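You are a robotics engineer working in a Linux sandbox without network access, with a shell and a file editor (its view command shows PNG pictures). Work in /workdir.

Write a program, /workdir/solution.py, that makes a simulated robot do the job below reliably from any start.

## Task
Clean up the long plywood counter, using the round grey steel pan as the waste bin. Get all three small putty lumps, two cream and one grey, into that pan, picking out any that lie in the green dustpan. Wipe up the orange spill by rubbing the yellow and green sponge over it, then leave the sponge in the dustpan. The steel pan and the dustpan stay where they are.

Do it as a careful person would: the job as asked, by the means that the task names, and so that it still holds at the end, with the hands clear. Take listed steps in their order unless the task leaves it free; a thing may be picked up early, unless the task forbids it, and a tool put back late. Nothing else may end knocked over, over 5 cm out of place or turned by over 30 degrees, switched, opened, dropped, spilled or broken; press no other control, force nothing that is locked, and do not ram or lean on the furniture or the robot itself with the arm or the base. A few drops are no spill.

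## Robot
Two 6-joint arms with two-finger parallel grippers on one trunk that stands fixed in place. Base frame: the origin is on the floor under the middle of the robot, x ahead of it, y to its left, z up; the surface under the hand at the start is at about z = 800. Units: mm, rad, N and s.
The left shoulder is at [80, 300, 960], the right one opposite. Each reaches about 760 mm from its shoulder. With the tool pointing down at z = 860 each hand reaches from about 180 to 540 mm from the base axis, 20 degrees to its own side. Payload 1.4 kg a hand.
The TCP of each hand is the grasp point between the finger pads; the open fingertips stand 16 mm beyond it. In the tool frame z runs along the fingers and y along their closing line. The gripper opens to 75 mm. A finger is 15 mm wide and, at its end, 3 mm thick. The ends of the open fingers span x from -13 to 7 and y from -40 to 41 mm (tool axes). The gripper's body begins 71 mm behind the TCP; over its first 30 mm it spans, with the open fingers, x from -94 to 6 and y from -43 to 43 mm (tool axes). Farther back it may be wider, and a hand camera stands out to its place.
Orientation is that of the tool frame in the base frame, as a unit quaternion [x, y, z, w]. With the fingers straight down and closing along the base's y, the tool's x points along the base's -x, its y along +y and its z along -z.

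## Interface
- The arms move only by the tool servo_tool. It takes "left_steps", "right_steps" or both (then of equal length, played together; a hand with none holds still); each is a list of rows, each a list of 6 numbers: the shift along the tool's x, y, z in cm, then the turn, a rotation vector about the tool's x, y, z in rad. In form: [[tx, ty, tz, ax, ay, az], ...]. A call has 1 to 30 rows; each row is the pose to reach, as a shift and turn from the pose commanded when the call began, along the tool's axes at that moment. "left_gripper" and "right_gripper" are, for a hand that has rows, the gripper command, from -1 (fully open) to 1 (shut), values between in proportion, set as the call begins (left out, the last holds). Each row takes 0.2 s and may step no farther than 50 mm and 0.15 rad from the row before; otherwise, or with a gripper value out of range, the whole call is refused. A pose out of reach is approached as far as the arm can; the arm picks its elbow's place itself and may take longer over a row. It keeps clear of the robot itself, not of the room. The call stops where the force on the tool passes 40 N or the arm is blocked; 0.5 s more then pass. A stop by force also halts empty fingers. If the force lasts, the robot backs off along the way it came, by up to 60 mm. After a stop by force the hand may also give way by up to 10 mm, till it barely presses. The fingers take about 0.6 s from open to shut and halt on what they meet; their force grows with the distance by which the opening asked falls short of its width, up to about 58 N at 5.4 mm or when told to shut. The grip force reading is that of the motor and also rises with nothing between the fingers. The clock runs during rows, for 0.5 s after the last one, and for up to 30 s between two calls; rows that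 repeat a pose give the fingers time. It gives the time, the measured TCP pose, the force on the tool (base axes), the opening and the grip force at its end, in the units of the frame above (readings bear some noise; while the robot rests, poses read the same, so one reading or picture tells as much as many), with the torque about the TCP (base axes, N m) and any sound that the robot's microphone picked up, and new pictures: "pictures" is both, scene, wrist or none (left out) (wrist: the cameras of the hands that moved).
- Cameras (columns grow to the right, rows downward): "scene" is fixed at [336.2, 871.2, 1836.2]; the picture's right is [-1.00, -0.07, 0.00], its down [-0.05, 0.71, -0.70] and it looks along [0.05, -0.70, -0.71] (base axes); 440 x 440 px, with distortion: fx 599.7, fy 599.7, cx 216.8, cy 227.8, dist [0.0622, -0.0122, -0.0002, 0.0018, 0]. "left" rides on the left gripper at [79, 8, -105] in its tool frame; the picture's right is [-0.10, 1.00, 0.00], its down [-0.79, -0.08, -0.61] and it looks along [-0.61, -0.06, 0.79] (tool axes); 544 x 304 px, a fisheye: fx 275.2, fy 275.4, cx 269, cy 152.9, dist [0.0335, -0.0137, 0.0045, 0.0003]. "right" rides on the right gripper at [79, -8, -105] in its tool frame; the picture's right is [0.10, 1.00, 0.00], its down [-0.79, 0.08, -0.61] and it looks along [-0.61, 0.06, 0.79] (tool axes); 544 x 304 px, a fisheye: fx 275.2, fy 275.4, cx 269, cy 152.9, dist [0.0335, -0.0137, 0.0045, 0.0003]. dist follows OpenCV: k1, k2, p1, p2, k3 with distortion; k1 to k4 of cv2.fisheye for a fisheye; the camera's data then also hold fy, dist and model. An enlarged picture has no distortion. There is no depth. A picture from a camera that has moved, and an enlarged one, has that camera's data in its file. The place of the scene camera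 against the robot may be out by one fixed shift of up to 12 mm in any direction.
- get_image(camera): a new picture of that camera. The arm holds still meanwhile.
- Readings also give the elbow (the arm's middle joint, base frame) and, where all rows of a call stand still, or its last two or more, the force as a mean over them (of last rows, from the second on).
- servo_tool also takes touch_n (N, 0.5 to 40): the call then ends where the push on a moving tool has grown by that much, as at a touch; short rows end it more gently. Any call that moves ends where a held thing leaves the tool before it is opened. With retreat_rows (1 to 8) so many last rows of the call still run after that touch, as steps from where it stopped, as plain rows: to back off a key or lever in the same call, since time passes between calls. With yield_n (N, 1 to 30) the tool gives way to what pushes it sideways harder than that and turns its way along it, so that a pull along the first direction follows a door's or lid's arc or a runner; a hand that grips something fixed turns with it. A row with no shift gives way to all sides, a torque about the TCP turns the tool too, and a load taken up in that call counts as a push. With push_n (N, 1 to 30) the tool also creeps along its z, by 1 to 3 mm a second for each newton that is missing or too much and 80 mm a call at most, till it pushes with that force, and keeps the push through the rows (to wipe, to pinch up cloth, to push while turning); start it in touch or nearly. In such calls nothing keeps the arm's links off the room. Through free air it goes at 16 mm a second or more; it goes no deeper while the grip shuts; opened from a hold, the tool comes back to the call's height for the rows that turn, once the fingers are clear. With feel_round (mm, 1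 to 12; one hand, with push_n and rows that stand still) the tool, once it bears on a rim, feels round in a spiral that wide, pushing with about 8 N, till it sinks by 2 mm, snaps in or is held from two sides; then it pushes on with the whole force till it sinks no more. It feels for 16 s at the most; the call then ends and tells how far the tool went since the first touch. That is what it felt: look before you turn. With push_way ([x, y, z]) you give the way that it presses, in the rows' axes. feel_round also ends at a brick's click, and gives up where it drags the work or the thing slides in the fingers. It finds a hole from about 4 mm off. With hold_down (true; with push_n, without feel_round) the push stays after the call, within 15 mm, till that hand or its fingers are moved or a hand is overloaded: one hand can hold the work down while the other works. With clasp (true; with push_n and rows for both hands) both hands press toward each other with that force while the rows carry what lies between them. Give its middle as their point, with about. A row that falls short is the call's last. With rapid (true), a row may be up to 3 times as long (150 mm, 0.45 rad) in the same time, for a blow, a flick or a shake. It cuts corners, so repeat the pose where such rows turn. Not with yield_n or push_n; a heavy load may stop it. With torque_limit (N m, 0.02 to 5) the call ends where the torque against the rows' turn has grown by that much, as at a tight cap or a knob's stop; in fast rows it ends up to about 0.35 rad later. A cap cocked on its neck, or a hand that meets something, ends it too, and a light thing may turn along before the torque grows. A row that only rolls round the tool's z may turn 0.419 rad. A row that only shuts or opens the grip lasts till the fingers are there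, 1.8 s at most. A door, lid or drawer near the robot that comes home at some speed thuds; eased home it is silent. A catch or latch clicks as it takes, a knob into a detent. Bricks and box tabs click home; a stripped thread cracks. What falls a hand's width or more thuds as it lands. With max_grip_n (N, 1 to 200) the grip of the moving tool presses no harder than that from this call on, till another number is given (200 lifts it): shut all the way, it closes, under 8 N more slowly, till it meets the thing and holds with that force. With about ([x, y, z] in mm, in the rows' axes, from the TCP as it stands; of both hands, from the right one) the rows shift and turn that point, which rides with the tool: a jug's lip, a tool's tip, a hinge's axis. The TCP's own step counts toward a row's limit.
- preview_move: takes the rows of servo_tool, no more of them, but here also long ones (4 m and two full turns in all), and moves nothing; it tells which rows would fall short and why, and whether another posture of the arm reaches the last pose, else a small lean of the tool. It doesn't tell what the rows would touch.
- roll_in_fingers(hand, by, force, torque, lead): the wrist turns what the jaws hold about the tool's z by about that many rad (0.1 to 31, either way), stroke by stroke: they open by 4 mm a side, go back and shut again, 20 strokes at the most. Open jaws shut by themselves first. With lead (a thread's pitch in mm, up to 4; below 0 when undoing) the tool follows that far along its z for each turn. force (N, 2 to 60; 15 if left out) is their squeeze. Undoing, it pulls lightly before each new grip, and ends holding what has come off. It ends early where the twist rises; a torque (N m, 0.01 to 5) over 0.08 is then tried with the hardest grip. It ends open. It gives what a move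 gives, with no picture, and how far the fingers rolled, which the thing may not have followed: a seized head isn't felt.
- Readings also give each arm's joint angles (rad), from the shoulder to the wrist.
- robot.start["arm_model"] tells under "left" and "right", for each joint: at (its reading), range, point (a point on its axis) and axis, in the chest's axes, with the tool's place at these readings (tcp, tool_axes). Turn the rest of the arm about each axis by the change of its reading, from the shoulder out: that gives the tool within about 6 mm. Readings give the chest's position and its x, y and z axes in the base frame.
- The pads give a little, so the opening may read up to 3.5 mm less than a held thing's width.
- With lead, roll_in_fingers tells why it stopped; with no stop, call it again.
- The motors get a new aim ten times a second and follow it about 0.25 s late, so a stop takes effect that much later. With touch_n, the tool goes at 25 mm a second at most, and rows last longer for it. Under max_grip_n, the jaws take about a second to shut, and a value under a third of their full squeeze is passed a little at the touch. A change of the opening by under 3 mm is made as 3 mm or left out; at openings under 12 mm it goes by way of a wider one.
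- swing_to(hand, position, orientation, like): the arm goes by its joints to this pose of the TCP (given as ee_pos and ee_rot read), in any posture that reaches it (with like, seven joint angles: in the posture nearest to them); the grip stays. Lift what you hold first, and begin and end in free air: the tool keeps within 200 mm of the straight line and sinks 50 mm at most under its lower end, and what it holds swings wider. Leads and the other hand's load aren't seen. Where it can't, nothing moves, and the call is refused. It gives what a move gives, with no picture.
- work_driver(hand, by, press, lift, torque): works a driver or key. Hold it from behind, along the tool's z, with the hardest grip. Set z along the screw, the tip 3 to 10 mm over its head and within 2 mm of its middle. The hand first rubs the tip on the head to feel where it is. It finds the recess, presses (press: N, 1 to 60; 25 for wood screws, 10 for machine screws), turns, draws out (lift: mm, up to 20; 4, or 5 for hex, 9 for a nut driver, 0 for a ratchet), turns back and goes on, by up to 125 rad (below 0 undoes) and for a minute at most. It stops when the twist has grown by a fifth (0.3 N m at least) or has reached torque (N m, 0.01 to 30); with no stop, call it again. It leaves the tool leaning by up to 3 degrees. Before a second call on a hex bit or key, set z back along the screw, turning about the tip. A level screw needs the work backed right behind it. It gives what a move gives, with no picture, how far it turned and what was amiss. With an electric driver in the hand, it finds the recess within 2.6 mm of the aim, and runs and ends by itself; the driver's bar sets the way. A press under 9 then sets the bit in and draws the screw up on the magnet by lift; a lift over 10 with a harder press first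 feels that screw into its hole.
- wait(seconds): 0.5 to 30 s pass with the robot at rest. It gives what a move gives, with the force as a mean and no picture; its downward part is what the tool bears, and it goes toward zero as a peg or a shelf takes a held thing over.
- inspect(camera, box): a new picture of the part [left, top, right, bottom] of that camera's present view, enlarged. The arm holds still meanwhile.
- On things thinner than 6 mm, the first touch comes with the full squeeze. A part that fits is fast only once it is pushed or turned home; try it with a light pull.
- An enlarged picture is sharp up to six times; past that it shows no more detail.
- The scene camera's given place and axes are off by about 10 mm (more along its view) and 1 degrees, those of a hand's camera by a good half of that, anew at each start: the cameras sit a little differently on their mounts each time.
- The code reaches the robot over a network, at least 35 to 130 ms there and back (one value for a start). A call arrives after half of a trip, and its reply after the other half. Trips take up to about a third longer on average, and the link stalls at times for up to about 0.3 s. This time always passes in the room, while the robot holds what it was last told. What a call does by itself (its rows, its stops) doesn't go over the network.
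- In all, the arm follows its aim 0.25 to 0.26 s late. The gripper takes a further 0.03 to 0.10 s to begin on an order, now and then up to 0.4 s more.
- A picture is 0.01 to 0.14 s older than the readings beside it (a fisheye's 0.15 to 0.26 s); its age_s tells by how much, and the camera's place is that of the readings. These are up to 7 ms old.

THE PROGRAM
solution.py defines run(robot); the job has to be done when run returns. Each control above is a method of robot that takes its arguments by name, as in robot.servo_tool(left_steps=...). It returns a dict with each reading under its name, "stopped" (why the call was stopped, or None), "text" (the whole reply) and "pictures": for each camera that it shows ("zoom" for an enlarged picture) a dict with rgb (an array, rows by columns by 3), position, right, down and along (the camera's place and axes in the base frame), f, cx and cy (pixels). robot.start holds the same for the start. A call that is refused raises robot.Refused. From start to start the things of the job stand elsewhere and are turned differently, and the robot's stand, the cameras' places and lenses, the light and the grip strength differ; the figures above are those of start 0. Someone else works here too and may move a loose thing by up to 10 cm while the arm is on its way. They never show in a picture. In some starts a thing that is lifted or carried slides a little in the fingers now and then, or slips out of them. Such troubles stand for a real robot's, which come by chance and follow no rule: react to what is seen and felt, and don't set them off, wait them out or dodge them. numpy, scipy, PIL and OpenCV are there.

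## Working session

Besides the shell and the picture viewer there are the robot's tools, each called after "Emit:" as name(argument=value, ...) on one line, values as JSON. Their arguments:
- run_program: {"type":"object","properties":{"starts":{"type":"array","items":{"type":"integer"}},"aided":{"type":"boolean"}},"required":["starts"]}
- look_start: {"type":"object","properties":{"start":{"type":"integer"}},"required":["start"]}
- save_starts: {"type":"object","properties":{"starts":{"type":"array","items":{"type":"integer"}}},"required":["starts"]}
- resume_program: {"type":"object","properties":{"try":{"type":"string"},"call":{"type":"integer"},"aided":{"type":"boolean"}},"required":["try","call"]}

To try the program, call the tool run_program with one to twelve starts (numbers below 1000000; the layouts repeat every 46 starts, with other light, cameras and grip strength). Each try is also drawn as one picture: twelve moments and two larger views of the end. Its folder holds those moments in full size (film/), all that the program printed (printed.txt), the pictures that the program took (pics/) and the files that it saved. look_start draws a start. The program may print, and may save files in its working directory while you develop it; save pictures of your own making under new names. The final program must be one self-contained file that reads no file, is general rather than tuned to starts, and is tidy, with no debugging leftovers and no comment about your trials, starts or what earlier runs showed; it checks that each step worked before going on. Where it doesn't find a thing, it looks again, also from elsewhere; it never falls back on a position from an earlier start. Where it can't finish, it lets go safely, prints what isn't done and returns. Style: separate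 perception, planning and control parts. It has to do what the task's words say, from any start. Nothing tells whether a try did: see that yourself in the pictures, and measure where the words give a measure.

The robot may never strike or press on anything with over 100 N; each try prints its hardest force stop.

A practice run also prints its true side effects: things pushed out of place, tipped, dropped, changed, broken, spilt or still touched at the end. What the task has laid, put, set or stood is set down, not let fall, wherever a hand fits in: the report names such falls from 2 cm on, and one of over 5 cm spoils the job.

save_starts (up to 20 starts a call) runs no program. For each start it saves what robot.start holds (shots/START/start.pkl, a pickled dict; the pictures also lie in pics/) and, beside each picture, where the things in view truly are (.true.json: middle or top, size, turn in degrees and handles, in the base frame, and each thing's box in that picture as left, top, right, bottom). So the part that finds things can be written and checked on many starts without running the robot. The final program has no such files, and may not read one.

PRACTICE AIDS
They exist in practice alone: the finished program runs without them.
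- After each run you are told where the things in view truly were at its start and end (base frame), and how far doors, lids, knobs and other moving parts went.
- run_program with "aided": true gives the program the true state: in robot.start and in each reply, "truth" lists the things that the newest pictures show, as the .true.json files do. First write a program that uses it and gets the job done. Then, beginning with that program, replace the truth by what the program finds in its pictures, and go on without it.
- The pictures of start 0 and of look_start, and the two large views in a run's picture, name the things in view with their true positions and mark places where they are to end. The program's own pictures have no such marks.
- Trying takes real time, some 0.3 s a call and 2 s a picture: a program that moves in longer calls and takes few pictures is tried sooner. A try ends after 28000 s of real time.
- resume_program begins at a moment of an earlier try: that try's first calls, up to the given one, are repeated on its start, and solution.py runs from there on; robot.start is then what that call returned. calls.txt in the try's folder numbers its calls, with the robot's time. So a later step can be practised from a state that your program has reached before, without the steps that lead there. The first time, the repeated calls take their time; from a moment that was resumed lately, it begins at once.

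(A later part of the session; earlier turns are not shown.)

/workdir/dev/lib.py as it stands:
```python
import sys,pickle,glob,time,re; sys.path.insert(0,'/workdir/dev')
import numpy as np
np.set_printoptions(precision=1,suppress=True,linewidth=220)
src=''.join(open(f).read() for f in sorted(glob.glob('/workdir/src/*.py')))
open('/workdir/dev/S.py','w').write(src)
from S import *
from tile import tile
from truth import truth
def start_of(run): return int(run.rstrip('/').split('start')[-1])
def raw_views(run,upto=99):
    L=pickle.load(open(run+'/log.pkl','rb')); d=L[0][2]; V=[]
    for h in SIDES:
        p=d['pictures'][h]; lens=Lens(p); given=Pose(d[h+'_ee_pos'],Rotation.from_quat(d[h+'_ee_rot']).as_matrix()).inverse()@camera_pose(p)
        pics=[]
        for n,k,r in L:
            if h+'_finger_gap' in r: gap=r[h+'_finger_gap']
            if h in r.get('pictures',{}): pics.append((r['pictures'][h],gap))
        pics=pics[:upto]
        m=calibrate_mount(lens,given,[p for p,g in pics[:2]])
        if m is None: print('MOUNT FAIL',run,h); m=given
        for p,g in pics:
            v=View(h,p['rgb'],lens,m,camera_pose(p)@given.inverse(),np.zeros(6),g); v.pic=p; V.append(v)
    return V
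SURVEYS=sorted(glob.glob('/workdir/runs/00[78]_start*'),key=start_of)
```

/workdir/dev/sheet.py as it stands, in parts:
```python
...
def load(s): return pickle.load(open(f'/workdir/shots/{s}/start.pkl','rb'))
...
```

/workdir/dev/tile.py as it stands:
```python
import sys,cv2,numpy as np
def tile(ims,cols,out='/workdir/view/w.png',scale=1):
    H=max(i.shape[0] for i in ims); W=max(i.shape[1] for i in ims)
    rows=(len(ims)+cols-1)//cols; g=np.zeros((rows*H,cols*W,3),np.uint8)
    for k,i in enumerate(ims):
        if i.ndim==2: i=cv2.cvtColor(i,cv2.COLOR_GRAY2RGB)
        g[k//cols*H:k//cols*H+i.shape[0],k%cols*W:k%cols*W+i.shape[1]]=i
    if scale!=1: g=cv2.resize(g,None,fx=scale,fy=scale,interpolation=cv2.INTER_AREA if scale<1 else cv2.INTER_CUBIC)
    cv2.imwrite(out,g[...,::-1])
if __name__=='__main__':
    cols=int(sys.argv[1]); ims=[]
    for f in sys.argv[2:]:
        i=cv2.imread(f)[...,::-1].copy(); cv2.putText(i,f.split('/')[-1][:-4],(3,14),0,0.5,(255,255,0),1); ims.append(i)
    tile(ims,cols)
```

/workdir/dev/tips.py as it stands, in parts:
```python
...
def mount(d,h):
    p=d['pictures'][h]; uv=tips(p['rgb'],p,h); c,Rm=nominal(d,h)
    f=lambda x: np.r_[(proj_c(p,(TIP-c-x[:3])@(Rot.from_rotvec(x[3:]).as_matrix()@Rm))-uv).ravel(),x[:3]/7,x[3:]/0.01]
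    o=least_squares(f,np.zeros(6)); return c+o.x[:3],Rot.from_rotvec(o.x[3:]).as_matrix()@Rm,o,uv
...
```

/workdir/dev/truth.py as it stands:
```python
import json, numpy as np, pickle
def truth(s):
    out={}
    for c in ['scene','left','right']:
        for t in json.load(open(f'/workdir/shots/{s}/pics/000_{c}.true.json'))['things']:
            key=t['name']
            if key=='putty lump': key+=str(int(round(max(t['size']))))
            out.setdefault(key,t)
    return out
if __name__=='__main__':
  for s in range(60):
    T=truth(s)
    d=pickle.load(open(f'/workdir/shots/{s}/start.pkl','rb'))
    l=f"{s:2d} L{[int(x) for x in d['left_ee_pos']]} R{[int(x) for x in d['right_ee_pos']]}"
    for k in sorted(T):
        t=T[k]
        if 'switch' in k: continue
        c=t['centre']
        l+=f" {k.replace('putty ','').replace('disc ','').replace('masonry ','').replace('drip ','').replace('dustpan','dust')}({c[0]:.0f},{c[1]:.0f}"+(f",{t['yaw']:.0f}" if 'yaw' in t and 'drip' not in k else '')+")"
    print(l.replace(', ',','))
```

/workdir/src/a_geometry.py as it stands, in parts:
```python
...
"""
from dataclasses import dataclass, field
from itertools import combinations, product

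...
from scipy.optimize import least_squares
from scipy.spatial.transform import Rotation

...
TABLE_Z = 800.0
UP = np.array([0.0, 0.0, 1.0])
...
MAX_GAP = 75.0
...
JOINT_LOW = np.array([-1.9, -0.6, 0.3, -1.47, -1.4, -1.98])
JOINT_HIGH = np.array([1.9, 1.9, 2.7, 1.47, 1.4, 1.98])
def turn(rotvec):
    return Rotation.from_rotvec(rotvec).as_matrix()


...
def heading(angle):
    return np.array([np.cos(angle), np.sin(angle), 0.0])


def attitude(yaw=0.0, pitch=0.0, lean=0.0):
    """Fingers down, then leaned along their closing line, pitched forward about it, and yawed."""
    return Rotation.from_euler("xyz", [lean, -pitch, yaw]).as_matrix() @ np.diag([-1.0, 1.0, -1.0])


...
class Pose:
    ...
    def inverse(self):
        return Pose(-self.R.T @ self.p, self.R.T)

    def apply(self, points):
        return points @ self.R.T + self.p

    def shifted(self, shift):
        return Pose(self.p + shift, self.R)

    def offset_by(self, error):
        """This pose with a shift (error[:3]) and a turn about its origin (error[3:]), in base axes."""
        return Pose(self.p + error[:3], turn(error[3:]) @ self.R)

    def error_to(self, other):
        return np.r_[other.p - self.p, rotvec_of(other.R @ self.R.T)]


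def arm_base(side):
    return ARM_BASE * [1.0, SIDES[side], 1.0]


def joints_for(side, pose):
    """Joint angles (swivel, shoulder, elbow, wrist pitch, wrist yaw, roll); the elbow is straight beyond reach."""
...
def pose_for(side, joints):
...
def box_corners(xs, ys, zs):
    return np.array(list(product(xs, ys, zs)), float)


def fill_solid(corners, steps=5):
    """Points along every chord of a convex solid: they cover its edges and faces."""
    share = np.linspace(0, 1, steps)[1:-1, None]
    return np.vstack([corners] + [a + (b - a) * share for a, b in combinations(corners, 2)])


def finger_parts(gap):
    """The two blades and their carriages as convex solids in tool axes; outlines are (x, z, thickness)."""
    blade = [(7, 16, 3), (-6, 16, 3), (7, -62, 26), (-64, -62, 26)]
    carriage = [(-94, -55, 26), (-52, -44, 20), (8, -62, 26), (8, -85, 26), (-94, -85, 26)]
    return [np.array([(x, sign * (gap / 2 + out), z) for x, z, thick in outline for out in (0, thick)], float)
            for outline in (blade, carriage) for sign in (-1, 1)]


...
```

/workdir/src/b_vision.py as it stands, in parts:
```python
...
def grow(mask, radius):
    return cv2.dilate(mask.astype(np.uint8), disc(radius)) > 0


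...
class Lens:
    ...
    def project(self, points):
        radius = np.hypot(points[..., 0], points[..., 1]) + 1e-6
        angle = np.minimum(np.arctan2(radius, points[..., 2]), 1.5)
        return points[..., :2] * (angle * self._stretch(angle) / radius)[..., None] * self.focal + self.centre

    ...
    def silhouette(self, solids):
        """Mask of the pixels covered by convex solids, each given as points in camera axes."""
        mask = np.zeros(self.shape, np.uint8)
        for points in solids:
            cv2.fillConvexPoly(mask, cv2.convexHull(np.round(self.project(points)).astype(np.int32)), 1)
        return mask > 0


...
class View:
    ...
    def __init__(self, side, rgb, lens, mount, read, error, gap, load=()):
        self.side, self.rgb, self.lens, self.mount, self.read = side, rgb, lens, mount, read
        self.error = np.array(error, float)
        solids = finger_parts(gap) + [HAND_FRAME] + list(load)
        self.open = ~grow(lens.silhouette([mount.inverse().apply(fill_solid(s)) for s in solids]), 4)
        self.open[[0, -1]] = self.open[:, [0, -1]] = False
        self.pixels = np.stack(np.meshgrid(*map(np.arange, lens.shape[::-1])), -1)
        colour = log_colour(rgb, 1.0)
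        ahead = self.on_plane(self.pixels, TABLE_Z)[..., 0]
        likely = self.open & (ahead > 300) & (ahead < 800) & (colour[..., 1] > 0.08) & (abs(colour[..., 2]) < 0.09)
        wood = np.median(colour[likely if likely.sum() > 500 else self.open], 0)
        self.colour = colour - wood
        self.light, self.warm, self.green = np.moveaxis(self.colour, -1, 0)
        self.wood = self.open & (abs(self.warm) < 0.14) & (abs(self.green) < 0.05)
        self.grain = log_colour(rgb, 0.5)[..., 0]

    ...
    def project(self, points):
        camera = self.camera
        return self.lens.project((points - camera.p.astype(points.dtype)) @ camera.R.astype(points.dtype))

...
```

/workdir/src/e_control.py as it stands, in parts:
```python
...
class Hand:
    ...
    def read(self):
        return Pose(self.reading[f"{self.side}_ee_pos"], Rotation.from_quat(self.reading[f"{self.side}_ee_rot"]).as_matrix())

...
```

View /workdir/view/w.png

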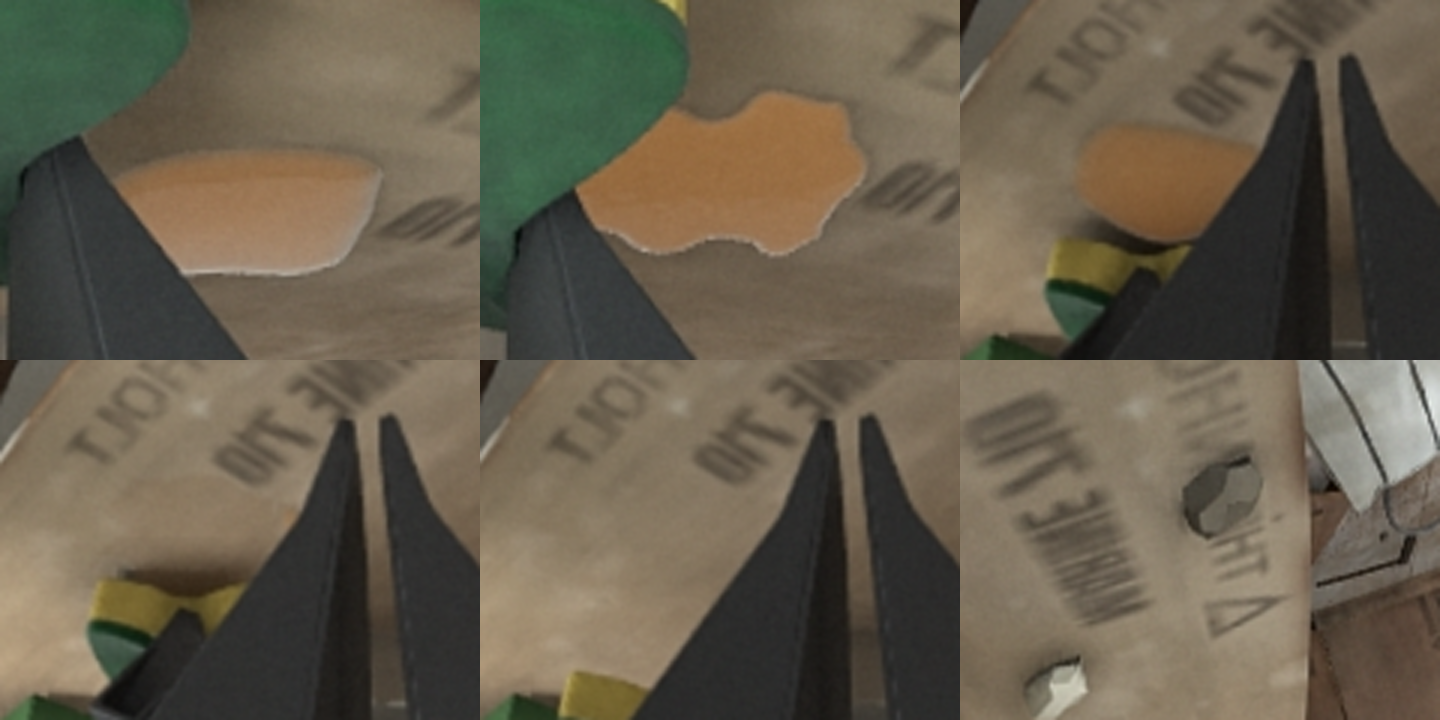

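View /workdir/runs/009_start0/film.png

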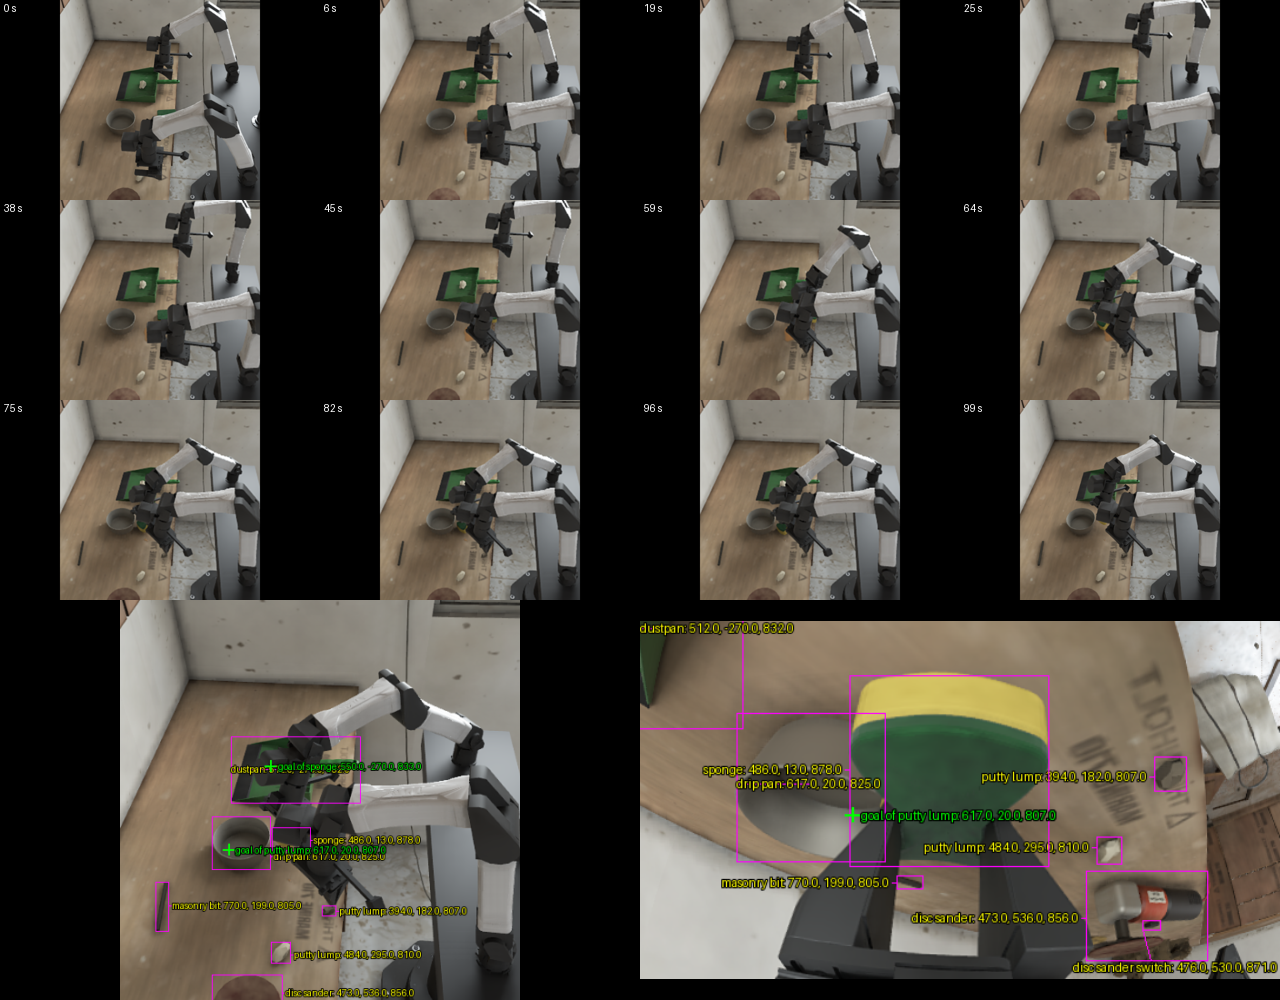

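```bash
cd /workdir; cat > dev/t_shape.py <<'E'
from lib import *
V,C=pickle.load(open('dev/ba13.pkl','rb')); T=truth(13); print(T['dustpan'],T['drip pan'])
c=np.array(T['dustpan']['centre']); c[2]=800
def line(a,b): return np.linspace(a,b,30)
B,L,wb,wl,H=-47,171.5,105,122,58
E=[((B,-wb,0),(B,wb,0)),((B,-wb,H),(B,wb,H)),((L,-wl,0),(L,wl,0))]
for g in (-1,1): E+=[((B,g*wb,0),(B,g*wb,H)),((B,g*wb,H),(L,g*wl,0)),((B,g*wb,0),(L,g*wl,0))]
E+=[((B,0,49),(-171.5,0,49))]
ims=[]
for v in V[5:]:
    im=cv2.resize(v.rgb,None,fx=3,fy=3,interpolation=cv2.INTER_CUBIC)
    for a,b in E:
        for p in v.project(line(a,b)+c): cv2.circle(im,tuple(((p+0.5)*3-0.5).round().astype(int).tolist()),1,(255,0,255),-1)
    m=(v.project(c[None]+[50,0,20])[0]*3).astype(int); x0=int(np.clip(m[0]-400,0,1632-800)); y0=int(np.clip(m[1]-280,0,912-560))
    ims.append(im[y0:y0+560,x0:x0+800])
tile([ims[i] for i in (0,2,3,4)],2)
E
python3 dev/t_shape.py
```

```text
{'name': 'dustpan', 'centre': [512.0, -270.0, 832.0], 'size': [343.0, 245.0, 64.0], 'yaw': 0.0, 'tilt': 0, 'foot_top_z': [800.0, 864.0], 'handles': [[393.0, -270.0, 849.0]], 'box': [99, 236, 242, 395]} {'name': 'drip pan', 'centre': [682.0, -7.0, 825.0], 'size': [140.0, 136.0, 51.0], 'yaw': 37.0, 'tilt': 0, 'foot_top_z': [800.0, 851.0], 'box': [267, 277, 330, 342]}
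```

View /workdir/view/w.png

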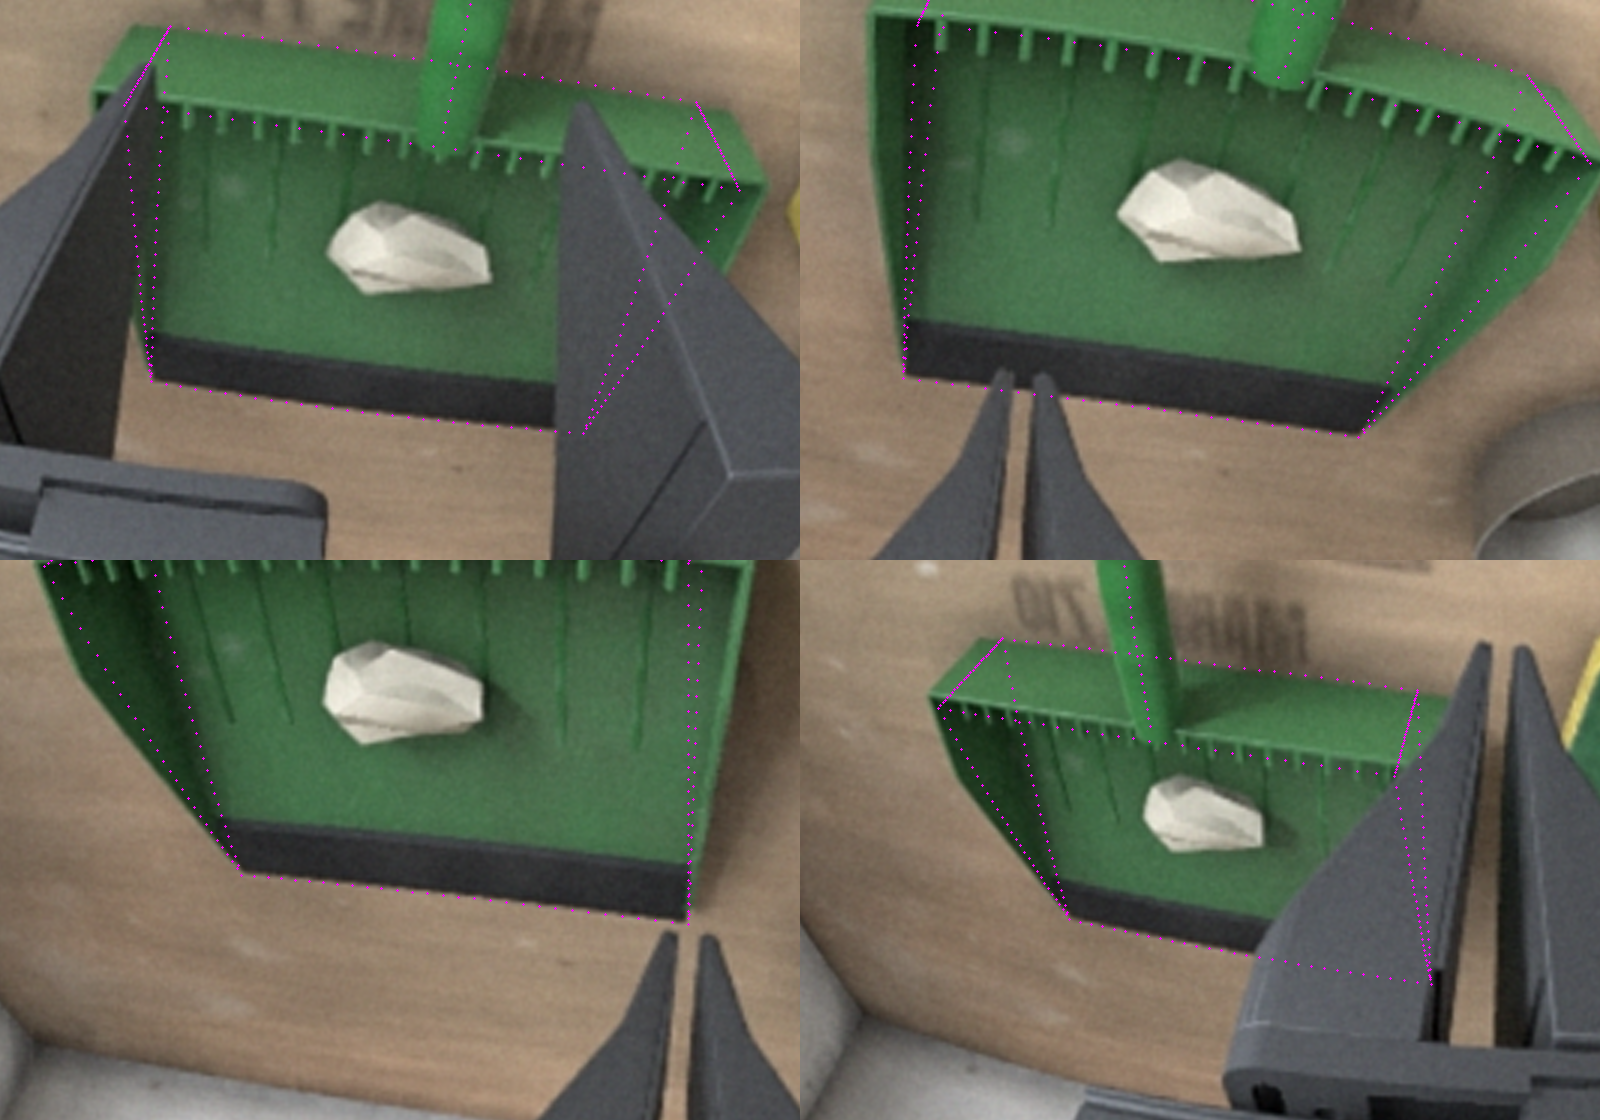

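```bash
cd /workdir; cat > dev/t_shape.py <<'E'
from lib import *
V,C=pickle.load(open('dev/ba13.pkl','rb')); T=truth(13)
c=np.array(T['dustpan']['centre']); c[2]=800
def line(a,b): return np.linspace(a,b,20)
B,L,wb,wl,H,K,KH=-48,171.5,122,122,60,45,52
E=[((B,-wb,0),(B,wb,0)),((B,-wb,H),(B,wb,H)),((L,-wl,0),(L,wl,0)),((L-28,-wl,3),(L-28,wl,3)),((B+14,-100,H),(B+14,100,H))]
for g in (-1,1): E+=[((B,g*wb,0),(B,g*wb,H)),((B,g*wb,H),(K,g*wl,KH)),((L,g*wb,0),(K,g*wl,KH)),((B,g*wb,0),(L,g*wl,0))]
E+=[((B,g,49),(-171.5,g,49)) for g in (-13,13)]
P=np.vstack([line(a,b) for a,b in E])+c
pc=np.array(T['drip pan']['centre']); pc[2]=800
a=np.linspace(0,6.28,50); P=np.vstack([P]+[pc+np.c_[r*np.cos(a),r*np.sin(a),0*a+z] for r,z in ((69,51),(62,0))])
ims=[]
for i,at,k in ((5,c,2.5),(7,c+[50,0,0],3),(9,c,3),(8,pc,5),(3,pc,5),(2,pc,5)):
    v=V[i]; im=cv2.resize(v.rgb,None,fx=k,fy=k,interpolation=cv2.INTER_CUBIC)
    for p in v.project(P): cv2.circle(im,tuple(((p+0.5)*k-0.5).round().astype(int).tolist()),1,(255,0,255),-1)
    m=(v.project(at[None]+[0,0,20])[0]*k).astype(int); x0=int(np.clip(m[0]-400,0,544*k-800)); y0=int(np.clip(m[1]-230,0,304*k-460))
    ims.append(im[y0:y0+460,x0:x0+800])
tile(ims,2)
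E
python3 dev/t_shape.py
```

```text
(no output)
```

View /workdir/view/w.png

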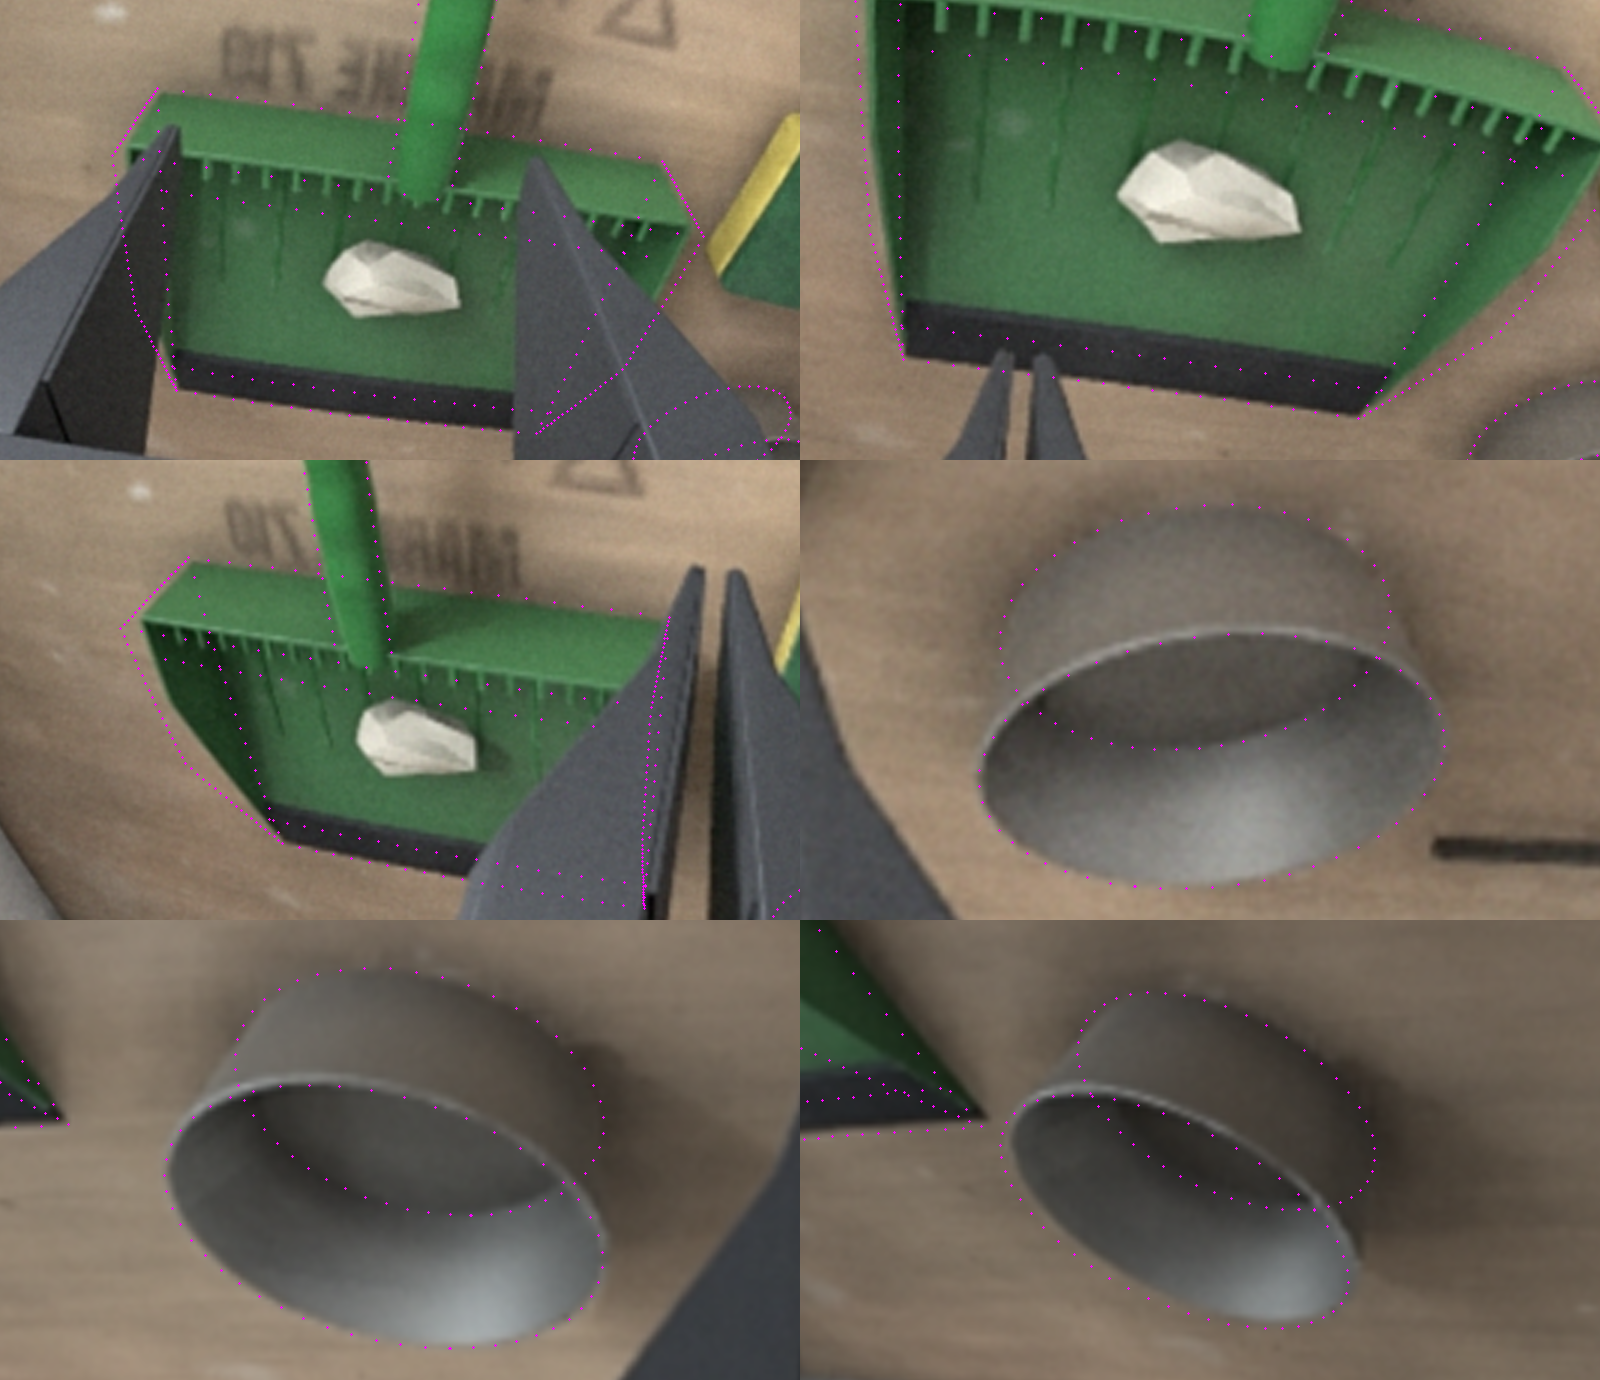

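```bash
cd /workdir; python3 - <<'E'
s=open('src/a_geometry.py').read()
i=s.index('def fill_solid')
s=s[:i]+'''def fill_solid(corners, spacing=12.0):
    """Points along every chord of a convex solid: they cover its edges and faces."""
    chords = [np.linspace(a, b, int(np.linalg.norm(b - a) / spacing) + 2) for a, b in combinations(corners, 2)]
    points = np.vstack([corners] + chords)
    return points[np.unique(np.round(points / spacing * 1.5), axis=0, return_index=True)[1]]


def ring(radius, z, count=48):
    return np.array([radius * heading(angle) + z * UP for angle in np.arange(count) * 2 * np.pi / count])


@lru_cache(maxsize=None)
def finger_solids(gap):
    """The two blades and their carriages, as points in tool axes; outlines are (x, z, thickness)."""
    blade = [(7, 16, 3), (-6, 16, 3), (7, -62, 26), (-64, -62, 26)]
    carriage = [(-94, -55, 26), (-52, -44, 20), (8, -62, 26), (8, -85, 26), (-94, -85, 26)]
    return [fill_solid(np.array([(x, sign * (gap / 2 + out), z) for x, z, thick in outline for out in (0, thick)]), spacing)
            for outline, spacing in ((blade, 8.0), (carriage, 16.0)) for sign in (-1, 1)]


HAND_FRAME = fill_solid(box_corners((-96, 11), (-52, 52), (-105, -70)), 16.0)
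HAND_CAMERA = fill_solid(np.vstack([box_corners((70, 104), (-22, 22), (-130, -96)), box_corners([0], [0], (-140, -110))]), 16.0)
HAND_WRIST = np.vstack([ring(65, z, 16) for z in (-130, -160, -190, -220)]) - [44, 0, 0]
HAND_BULK = np.vstack([HAND_FRAME, HAND_CAMERA, HAND_WRIST])


def hand_points(gap):
    return np.vstack(finger_solids(round(gap)) + [HAND_BULK])


# The things' own frames lie in the middle of their undersides, x along their length.

@dataclass
class Thing:
    kind: str
    pose: Pose
    size: np.ndarray
    solids: list
    shell: np.ndarray

    @property
    def points(self):
        return self.pose.apply(self.shell)

    @property
    def middle(self):
        return self.pose.apply(self.size * UP / 2)

    @property
    def yaw(self):
        return np.arctan2(self.pose.R[1, 0], self.pose.R[0, 0])

    def at(self, pose):
        return replace(self, pose=pose)


def lying(x, y, yaw=0.0, floor=TABLE_Z):
    return Pose([x, y, floor], turn(UP * yaw))


BALL = np.vstack([ring(np.cos(a), np.sin(a), 16) for a in np.linspace(-1.4, 1.4, 7)])


def lump_model(kind, length):
    size = length * np.array([1.0, 0.55, 0.4])
    shell = (BALL + UP) * size / 2
    return Thing(kind, lying(0, 0), size, [shell], shell)


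def sponge_model():
    block = fill_solid(np.array([(a * x, b * y, z) for x, y in ((45, 25), (40, 30))
                                 for a, b, z in product((-1, 1), (-1, 1), (0, 32))], float))
    return Thing("sponge", lying(0, 0), np.array([90.0, 60.0, 32.0]), [block], block)


def pan_model():
    wall = np.vstack([ring(61 + 8 * z / 51, z, 72) for z in np.linspace(0, 51, 8)])
    return Thing("pan", lying(0, 0), np.array([138.0, 138.0, 51.0]), [ring(69, 51)], wall)


def dustpan_model():
    """Its origin is on its floor where things lie safely; the lip is toward +x and the handle toward -x."""
    side = np.array([(-86, 116, 0), (-86, 116, 58), (-13, 118, 53), (133, 122, 0)], float)
    sides = [side, side * [1, -1, 1]]
    back = np.vstack([box_corners([-86], (-116, 116), (0, 58)), box_corners([-72], (-116, 116), [58])])
    handle = box_corners((-210, -80), (-12, 12), (40, 62))
    shell = np.vstack([fill_solid(part, 7.0) for part in sides + [back, handle]])
    return Thing("dustpan", lying(0, 0), np.array([219.0, 240.0, 58.0]),
                 [fill_solid(np.vstack(sides), 40.0), fill_solid(handle, 30.0)], shell)


SPONGE, PAN, DUSTPAN = sponge_model(), pan_model(), dustpan_model()
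PAN_FLOOR, DUSTPAN_FLOOR = TABLE_Z + 3, TABLE_Z + 4


def in_pan(pan, points):
    return np.linalg.norm((points - pan.pose.p)[..., :2], axis=-1) < pan.size[0] / 2


def in_dustpan(dustpan, points, margin=0.0):
    x, y, _ = np.moveaxis(dustpan.pose.inverse().apply(points), -1, 0)
    return (x > margin - 86) & (x < 133 - margin) & (abs(y) < 120 - margin)
'''
s=s.replace('from dataclasses import dataclass, field\n','from dataclasses import dataclass, field, replace\nfrom functools import lru_cache\n').replace('from scipy.spatial.transform','from scipy.spatial import cKDTree\nfrom scipy.spatial.transform')
open('src/a_geometry.py','w').write(s)
s=open('src/b_vision.py').read()
s=s.replace('''        solids = finger_parts(gap) + [HAND_FRAME] + list(load)
        self.open = ~grow(lens.silhouette([mount.inverse().apply(fill_solid(s)) for s in solids]), 4)
''','''        solids = finger_solids(round(gap)) + [HAND_FRAME] + list(load)
        self.open = ~grow(lens.silhouette([mount.inverse().apply(solid) for solid in solids]), 4)
''')
open('src/b_vision.py','w').write(s)
E
cat > src/d_plan.py <<'E'


# =====================================================================================
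# Planning: grasps, places to let go, wiping strokes and the ways between them
# =====================================================================================

EASY_ROOM = np.array([0.3, 0.3, 0.75, 0.25, 0.3, 0.3])
HOVER = 50.0
TIP_HEIGHT = {"sponge": 11.0, "cream lump": 1.5, "grey lump": 0.5}


def degrees(first, last, step):
    return np.radians(np.arange(first, last + step / 2, step))


def cheapest(options, further_cost):
    """The (cost, choice) that is least once its further cost is added; that is only worked out where it can matter."""
    best = (np.inf, None)
    for cost, choice in sorted(options, key=lambda option: option[0]):
        if cost >= best[0]:
            break
        total = cost + further_cost(choice)
        if total < best[0]:
            best = (total, choice)
    return best


class Obstacles:
    def __init__(self, clouds):
        self.tree = cKDTree(np.vstack([np.zeros((1, 3))] + list(clouds)))

    def clearance(self, points, enough=40.0):
        return min(enough, self.tree.query(points, distance_upper_bound=enough)[0].min())


@dataclass
class Grasp:
    pose: Pose
    opening: float
    held: Thing


@dataclass
class Release:
    pose: Pose
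    opening: float
    rise: float


class Planner:
    """Plans for one hand among the things as they now lie; `moving` is the thing that the hand deals with."""

    def __init__(self, side, error, scene, moving=None):
        self.side, self.error, self.scene = side, error, scene
        others = [thing for thing in scene.things if thing is not moving]
        self.fixed = Obstacles([scene.clutter] + [thing.points for thing in others if "lump" not in thing.kind])
        self.lumps = Obstacles([thing.points for thing in others if "lump" in thing.kind])

    def strain(self, *poses):
        """Nothing where the arm moves calmly, more toward its limits, infinite beyond them."""
        worst = 0.0
        for pose in poses:
            joints = joints_for(self.side, pose.offset_by(-self.error))
            room = np.minimum(joints - JOINT_LOW, JOINT_HIGH - joints) / EASY_ROOM
            if room.min() < 0.2:
                return np.inf
            worst = max(worst, 8 * (np.maximum(0, 1 - room) ** 2).sum())
        return worst

    def crowding(self, poses, near):
        """The cost of coming close to things; `near` are the fingers and what they hold, in tool axes."""
        close, bulk = (np.vstack([pose.apply(points) for pose in poses]) for points in (near, HAND_BULK))
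        bulk_room = min(self.fixed.clearance(bulk), self.lumps.clearance(bulk), bulk[:, 2].min() - TABLE_Z)
        close_room = self.fixed.clearance(close)
        if bulk_room < 7 or close_room < 4:
            return np.inf
        return (10 * max(0, 1 - bulk_room / 30) ** 2 + 10 * max(0, 1 - close_room / 20) ** 2
                + 3 * (1 - self.lumps.clearance(close, 12.0) / 12) ** 2)

    def azimuth(self, point):
        return np.arctan2(*(point - arm_base(self.side))[1::-1])

    # ---- taking hold

    def _grasp(self, thing, twist, pitch, lean):
        """The cost and the grasp with the closing line so far twisted from the thing's short axis."""
        R = attitude(thing.yaw + twist, pitch, lean)
        width = np.hypot(*(thing.size[:2] * [np.sin(twist), np.cos(twist)]))
        tips = box_corners((-6, 7), (-width / 2 - 3, width / 2 + 3), [16]) @ R.T
        position = thing.middle - R @ [0, 0, 8]
        position[2] = thing.pose.p[2] + TIP_HEIGHT[thing.kind] - tips[:, 2].min()
        pose = Pose(position, R)
        upper_tip = tips[:, 2].reshape(2, 2).min(0).max() - tips[:, 2].min()
        cost = (6 * np.sin(2 * twist) ** 2 + 0.4 * (width / thing.size[1] - 1) * width / 10 + 1.5 * pitch ** 2
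                + 4 * lean ** 2 + 10 * (upper_tip / thing.size[2]) ** 2)
        return cost, Grasp(pose, min(MAX_GAP, width + 26), thing.at(pose.inverse() @ thing.pose))

    def _best_grasp(self, thing, angles):
        def further(grasp):
            poses = [grasp.pose.shifted(UP * rise) for rise in (0, HOVER / 2, HOVER)]
            cost = self.strain(poses[0], poses[-1])
            return cost if cost == np.inf else cost + self.crowding(poses, np.vstack(finger_solids(round(grasp.opening))))

        return cheapest([self._grasp(thing, *choice) for choice in angles], further)

    def lump_grasp(self, lump):
        twists = [t for t in degrees(0, 345, 15) if abs(np.sin(t)) < 0.6 or (abs(np.cos(t)) < 0.3 and lump.size[0] < 56)]
        return self._best_grasp(lump, product(twists, degrees(-30, 50, 10), degrees(-24, 24, 6)))

    def sponge_grasp(self, sponge, to_wipe):
        """A grasp that also serves to wipe, if that is still to do, and to lay the sponge in the dustpan."""
        def further(grasp):
            return self.dustpan_release(grasp.held)[0] + (self.strokes(grasp.held)[0] if to_wipe else 0)

        return cheapest([self._best_grasp(sponge, product((0, np.pi), [pitch], degrees(-8, 8, 8)))
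                         for pitch in degrees(-20, 40, 5)], further)

    # ---- letting go

    def _release(self, held, rotation, spot, height, opening, wall):
        """The hand so turned, with the held thing's middle over the spot and its lowest point at that height."""
        position = spot - rotation @ held.middle
        position[2] = height - (held.points @ rotation[2]).min()
        return Release(Pose(position, rotation), opening, TABLE_Z + wall + 22 - height)

    def _best_release(self, held, options):
        def further(release):
            poses = [release.pose.shifted(UP * release.rise * share) for share in (0, 0.4, 1)]
            cost = self.strain(poses[0], poses[-1])
            near = np.vstack(finger_solids(round(release.opening)) + [held.points])
            return cost if cost == np.inf else cost + self.crowding(poses, near)

        return cheapest(options, further)

    def pan_release(self, held, width):
        pan = self.scene.pan
        azimuth = self.azimuth(pan.pose.p)
        spots = [np.zeros(3)] + list(ring(16, 0, 6)) + list(ring(32, 0, 10))
        options = []
        for tilt, roll in product(degrees(0, 70, 7), degrees(-100, 100, 20)):
            rotation = attitude(azimuth, tilt) @ turn(UP * roll)
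            cost = 1.0 * (1 - (rotation @ held.pose.R)[2, 2]) + 0.3 * tilt ** 2
            nearest = self._release(held, rotation, pan.pose.p - 32 * heading(azimuth), PAN_FLOOR, 0, 0)
            if self.strain(nearest.pose) < np.inf:
                for spot, fall in product(spots, (1, 9, 17)):
                    release = self._release(held, rotation, pan.pose.p + turn(UP * azimuth) @ spot,
                                            PAN_FLOOR + fall, width + 14, pan.size[2])
                    options.append((cost + 3 * (fall / 17) ** 2 + 0.3 * (1 - np.linalg.norm(spot) / 32), release))
        return self._best_release(held, options)

    def dustpan_release(self, held):
        dustpan, options = self.scene.dustpan, []
        for yaw, tilt, ahead in product(degrees(0, 345, 15), degrees(0, 20, 5), (0, 15, 30)):
            flat = turn(UP * yaw) @ held.pose.R.T
            rotation = flat @ turn([0, tilt * np.sign(flat[2, 0]), 0])
            release = self._release(held, rotation, dustpan.pose.apply(np.array([ahead, 0, 0])),
                                    DUSTPAN_FLOOR - 1, MAX_GAP, dustpan.size[2])
            options.append((20 * tilt ** 2 + (ahead / 30) ** 2, release))
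        return self._best_release(held, options)

    # ---- wiping

    def strokes(self, held):
        """The cost and the hand's poses at the ends of lanes that take the whole sponge across the spill."""
        spill = self.scene.spill

        def lanes(yaw, overrun):
            frame = lying(*spill.mean(0)[:2], yaw)
            local = frame.inverse().apply(spill)
            low, high = local.min(0), local.max(0)
            middle, half = (low + high) / 2, (high - low) / 2
            aside = max(half[0] + overrun - held.size[0] / 2, 5)
            reach = max(half[1] + overrun - held.size[1] / 4, 30)
            return [[frame @ Pose(middle + [x, y, 0], np.eye(3)) @ held.pose.inverse() for y in (-reach, reach)]
                    for x in np.linspace(-aside, aside, 2 + int(aside / 20))]

        def further(ends):
            poses = [pose for a, b in ends for pose in (a, a.shifted((b.p - a.p) / 2), b)]
            cost = self.strain(*poses, poses[1].shifted(UP * HOVER))
            return cost if cost == np.inf else cost + self.crowding(poses, np.vstack(finger_solids(40) + [held.points]))

        return cheapest([((20 - overrun) / 6, lanes(yaw, overrun))
                         for yaw, overrun in product(degrees(0, 350, 10), (20, 12, 5))], further)

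    # ---- getting there

    def route(self, start, goal, body):
        """Poses along the joints' straight way, raised where the body (in tool axes) would come near something."""
        first, last = (joints_for(self.side, pose.offset_by(-self.error)) for pose in (start, goal))
        poses, lifts = [], []
        for share in np.linspace(0, 1, 21):
            pose = pose_for(self.side, first + (last - first) * share).offset_by(self.error)
            pose.p[2] = start.p[2] + (goal.p[2] - start.p[2]) * share
            points = pose.apply(body)
            lifts.append(next((lift for lift in range(0, 150, 8) if self._room(points + UP * lift) >= 21), 150))
            poses.append(pose)
        along = np.r_[0, np.cumsum([20 * effort(a, b, 20.0) for a, b in zip(poses, poses[1:])])]
        lifts = (np.array(lifts) - np.maximum(0, abs(along - along[:, None]) - 25)).max(1)
        return [pose.shifted(UP * lift) for pose, lift in zip(poses, lifts)] + [goal]

    def _room(self, points):
        return min(self.fixed.clearance(points, 25.0), self.lumps.clearance(points, 25.0), points[:, 2].min() - TABLE_Z)


def effort(start, goal, step):
    """How many rows the way takes at `step` mm, or a fitting turn, a row."""
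    way = start.error_to(goal)
    return max(np.linalg.norm(way[:3]) / step, np.linalg.norm(way[3:]) / (step * 0.003))
E
cat > dev/tscene.py <<'E'
from lib import *
class TS:
    def __init__(s,T):
        def L(t,z=800,dx=0): return lying(t['centre'][0]+dx,t['centre'][1],np.radians(t.get('yaw',0)),z)
        s.pan=PAN.at(L(T['drip pan'])); s.dustpan=DUSTPAN.at(L(T['dustpan'],dx=38))
        off=np.r_[np.array(T['dustpan']['centre'][:2])-[462,-270],0]
        sp=T['sponge']
        if 'corners' in sp:
            c=np.array(sp['corners']); e=max((c[1]-c[0])[:2],(c[2]-c[1])[:2],key=np.linalg.norm); yaw=np.arctan2(e[1],e[0])
        else: yaw=np.radians(sp['yaw'])
        s.sponge=SPONGE.at(lying(*sp['centre'][:2],yaw))
        s.lumps=[lump_model('grey lump' if n==36 else 'cream lump',n).at(L(T[f'putty lump{n}'],804 if n==70 else 800)) for n in (70,50,36) if f'putty lump{n}' in T]
        s.spill=np.vstack([ring(r,800) for r in (20,43)])+[390,60,0]+off
        s.clutter=np.vstack([np.vstack([ring(r,z) for r in (20,40,61) for z in (900,916)])+[476,451,0]+off, lying(423+off[0],536+off[1],np.radians(-58)).apply(fill_solid(box_corners((-145,105),(-35,35),(0,75))))])
    @property
    def things(s): return [s.pan,s.dustpan,s.sponge]+s.lumps
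E
cat > dev/t_plan.py <<'E'
from tscene import *
def ang(R):
    e=Rotation.from_matrix(R@np.diag([-1,1,-1.])).as_euler('xyz',degrees=True); return f'y{e[2]:.0f} p{-e[1]:.0f} l{e[0]:.0f}'
for s in (map(int,sys.argv[1:]) if sys.argv[1:] else range(46)):
    try: sc=TS(truth(s))
    except KeyError as e: print(s,'missing',e); continue
    t=time.time(); out=[]
    for i,l in enumerate(list(sc.lumps)):
        side='right' if l.pose.p[1]<0 else 'left'; P=Planner(side,np.zeros(6),sc,l)
        c,g=P.lump_grasp(l)
        if g is None: out.append(f'{l.size[0]:.0f} NOGRASP'); continue
        tw=np.degrees(np.arccos(abs(g.pose.R[:,1]@l.pose.R[:,1])))
        c2,r=P.pan_release(g.held,l.size[1])
        out.append(f'{l.size[0]:.0f}: {c:.1f} tw{tw:.0f} {ang(g.pose.R)} q{joints_for(side,g.pose)[2]:.1f}' *(c>1.5)+(' NOREL' if r is None else f' >{c2:.1f} t{np.degrees(np.arccos(-r.pose.R[2,2])):.0f} q{joints_for(side,r.pose)[2]:.1f} f{(r.pose.apply(g.held.points))[:,2].min()-803:.0f}'*(c2>1.5)))
        if r: sc.lumps[i]=l.at(r.pose@g.held.pose)
    t1=time.time()-t; P=Planner('right',np.zeros(6),sc,sc.sponge); c,g=P.sponge_grasp(sc.sponge,True)
    if g is None: out.append('NOSPONGE')
    else:
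        cw,w=P.strokes(g.held); cd,r=P.dustpan_release(g.held)
        out.append(f'S {c-cw-cd:.1f} {ang(g.pose.R)} w{cw:.1f} n{len(w)} q{min(joints_for("right",p)[2] for l in w for p in l):.1f} d{cd:.1f} {ang(r.pose.R)}')
    print(s,f'{t1:.0f}+{time.time()-t-t1:.0f}s',*out,sep=' | ',flush=True)
E
timeout 550 python3 dev/t_plan.py 0 1 5 12 13 43 34 28
```

```text
Traceback (most recent call last):
  File "/workdir/dev/t_plan.py", line 14, in <module>
    out.append(f'{l.size[0]:.0f}: {c:.1f} tw{tw:.0f} {ang(g.pose.R)} q{joints_for(side,g.pose)[2]:.1f}' *(c>1.5)+(' NOREL' if r is None else f' >{c2:.1f} t{np.degrees(np.arccos(-r.pose.R[2,2])):.0f} q{joints_for(side,r.pose)[2]:.1f} f{(r.pose.apply(g.held.points))[:,2].min()-803:.0f}'*(c2>1.5)))
               ~~~~~~~~~~~~~~~~~~~~~~~~~~~~~~~~~~~~~~~~~~~~~~~~~~~~~~~~~~~~~~~~~~~~~~~~~~~~~~~~~~~~~~~~~^^~~~~~~
TypeError: can't multiply sequence by non-int of type 'numpy.bool'
```

```bash
cd /workdir; sed -i 's/\*(c>1.5)/*int(c>1.5)/; s/\*(c2>1.5)/*int(c2>1.5)/' dev/t_plan.py; timeout 550 python3 dev/t_plan.py 0 1 5 12 13 43 34 28
```

```text
0 | 16+1s |  >2.8 t49 q0.9 f9 |  >5.2 t42 q1.0 f9 |  >5.0 t42 q1.0 f9 | S 0.3 y8 p25 l0 w0.1 n2 q1.0 d0.2 y30 p25 l-0
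1 | 15+1s |  >2.2 t49 q1.0 f9 |  >6.7 t49 q0.9 f9 |  >7.9 t49 q0.9 f17 | S 0.2 y-46 p20 l-0 w0.0 n2 q1.1 d0.0 y-30 p20 l0
5 | 18+2s |  >5.4 t49 q1.0 f17 |  >5.1 t42 q1.0 f9 |  >5.8 t42 q1.0 f9 | S 0.5 y94 p30 l0 w0.2 n2 q0.9 d1.7 y30 p30 l0
12 | 13+1s |  >3.0 t49 q1.1 f9 |  >5.4 t49 q1.0 f9 |  >6.3 t49 q1.0 f9 | S 0.4 y115 p20 l0 w0.8 n2 q0.8 d0.0 y30 p20 l-0
13 | 11+1s |  >10.6 t56 q0.8 f17 |  >14.2 t56 q0.8 f17 |  >14.5 t49 q0.7 f17 | S 0.3 y-7 p25 l-0 w0.1 n2 q1.1 d0.2 y30 p25 l-0
43 | 9+1s |  >10.1 t56 q0.8 f17 | 50: 2.4 tw12 y-60 p40 l12 q1.1 >17.8 t56 q0.7 f17 | 36: 1.6 tw90 y-22 p30 l-0 q1.3 >17.6 t56 q0.8 f17 | S 0.3 y69 p25 l-0 w0.1 n2 q1.1 d0.2 y30 p25 l0
34 | 11+1s |  NOREL |  >16.6 t56 q0.7 f17 |  >17.9 t56 q0.8 f17 | S 0.4 y3 p30 l-0 w0.7 n2 q0.9 d4.6 y-30 p30 l0
28 | 14+0s |  |  >3.2 t35 q1.2 f1 |  >3.5 t35 q1.2 f1 | S 0.1 y106 p10 l0 w0.0 n2 q1.1 d0.0 y-0 p10 l0/workdir/dev/t_plan.py:12: RuntimeWarning: invalid value encountered in arccos
  tw=np.degrees(np.arccos(abs(g.pose.R[:,1]@l.pose.R[:,1])))
```

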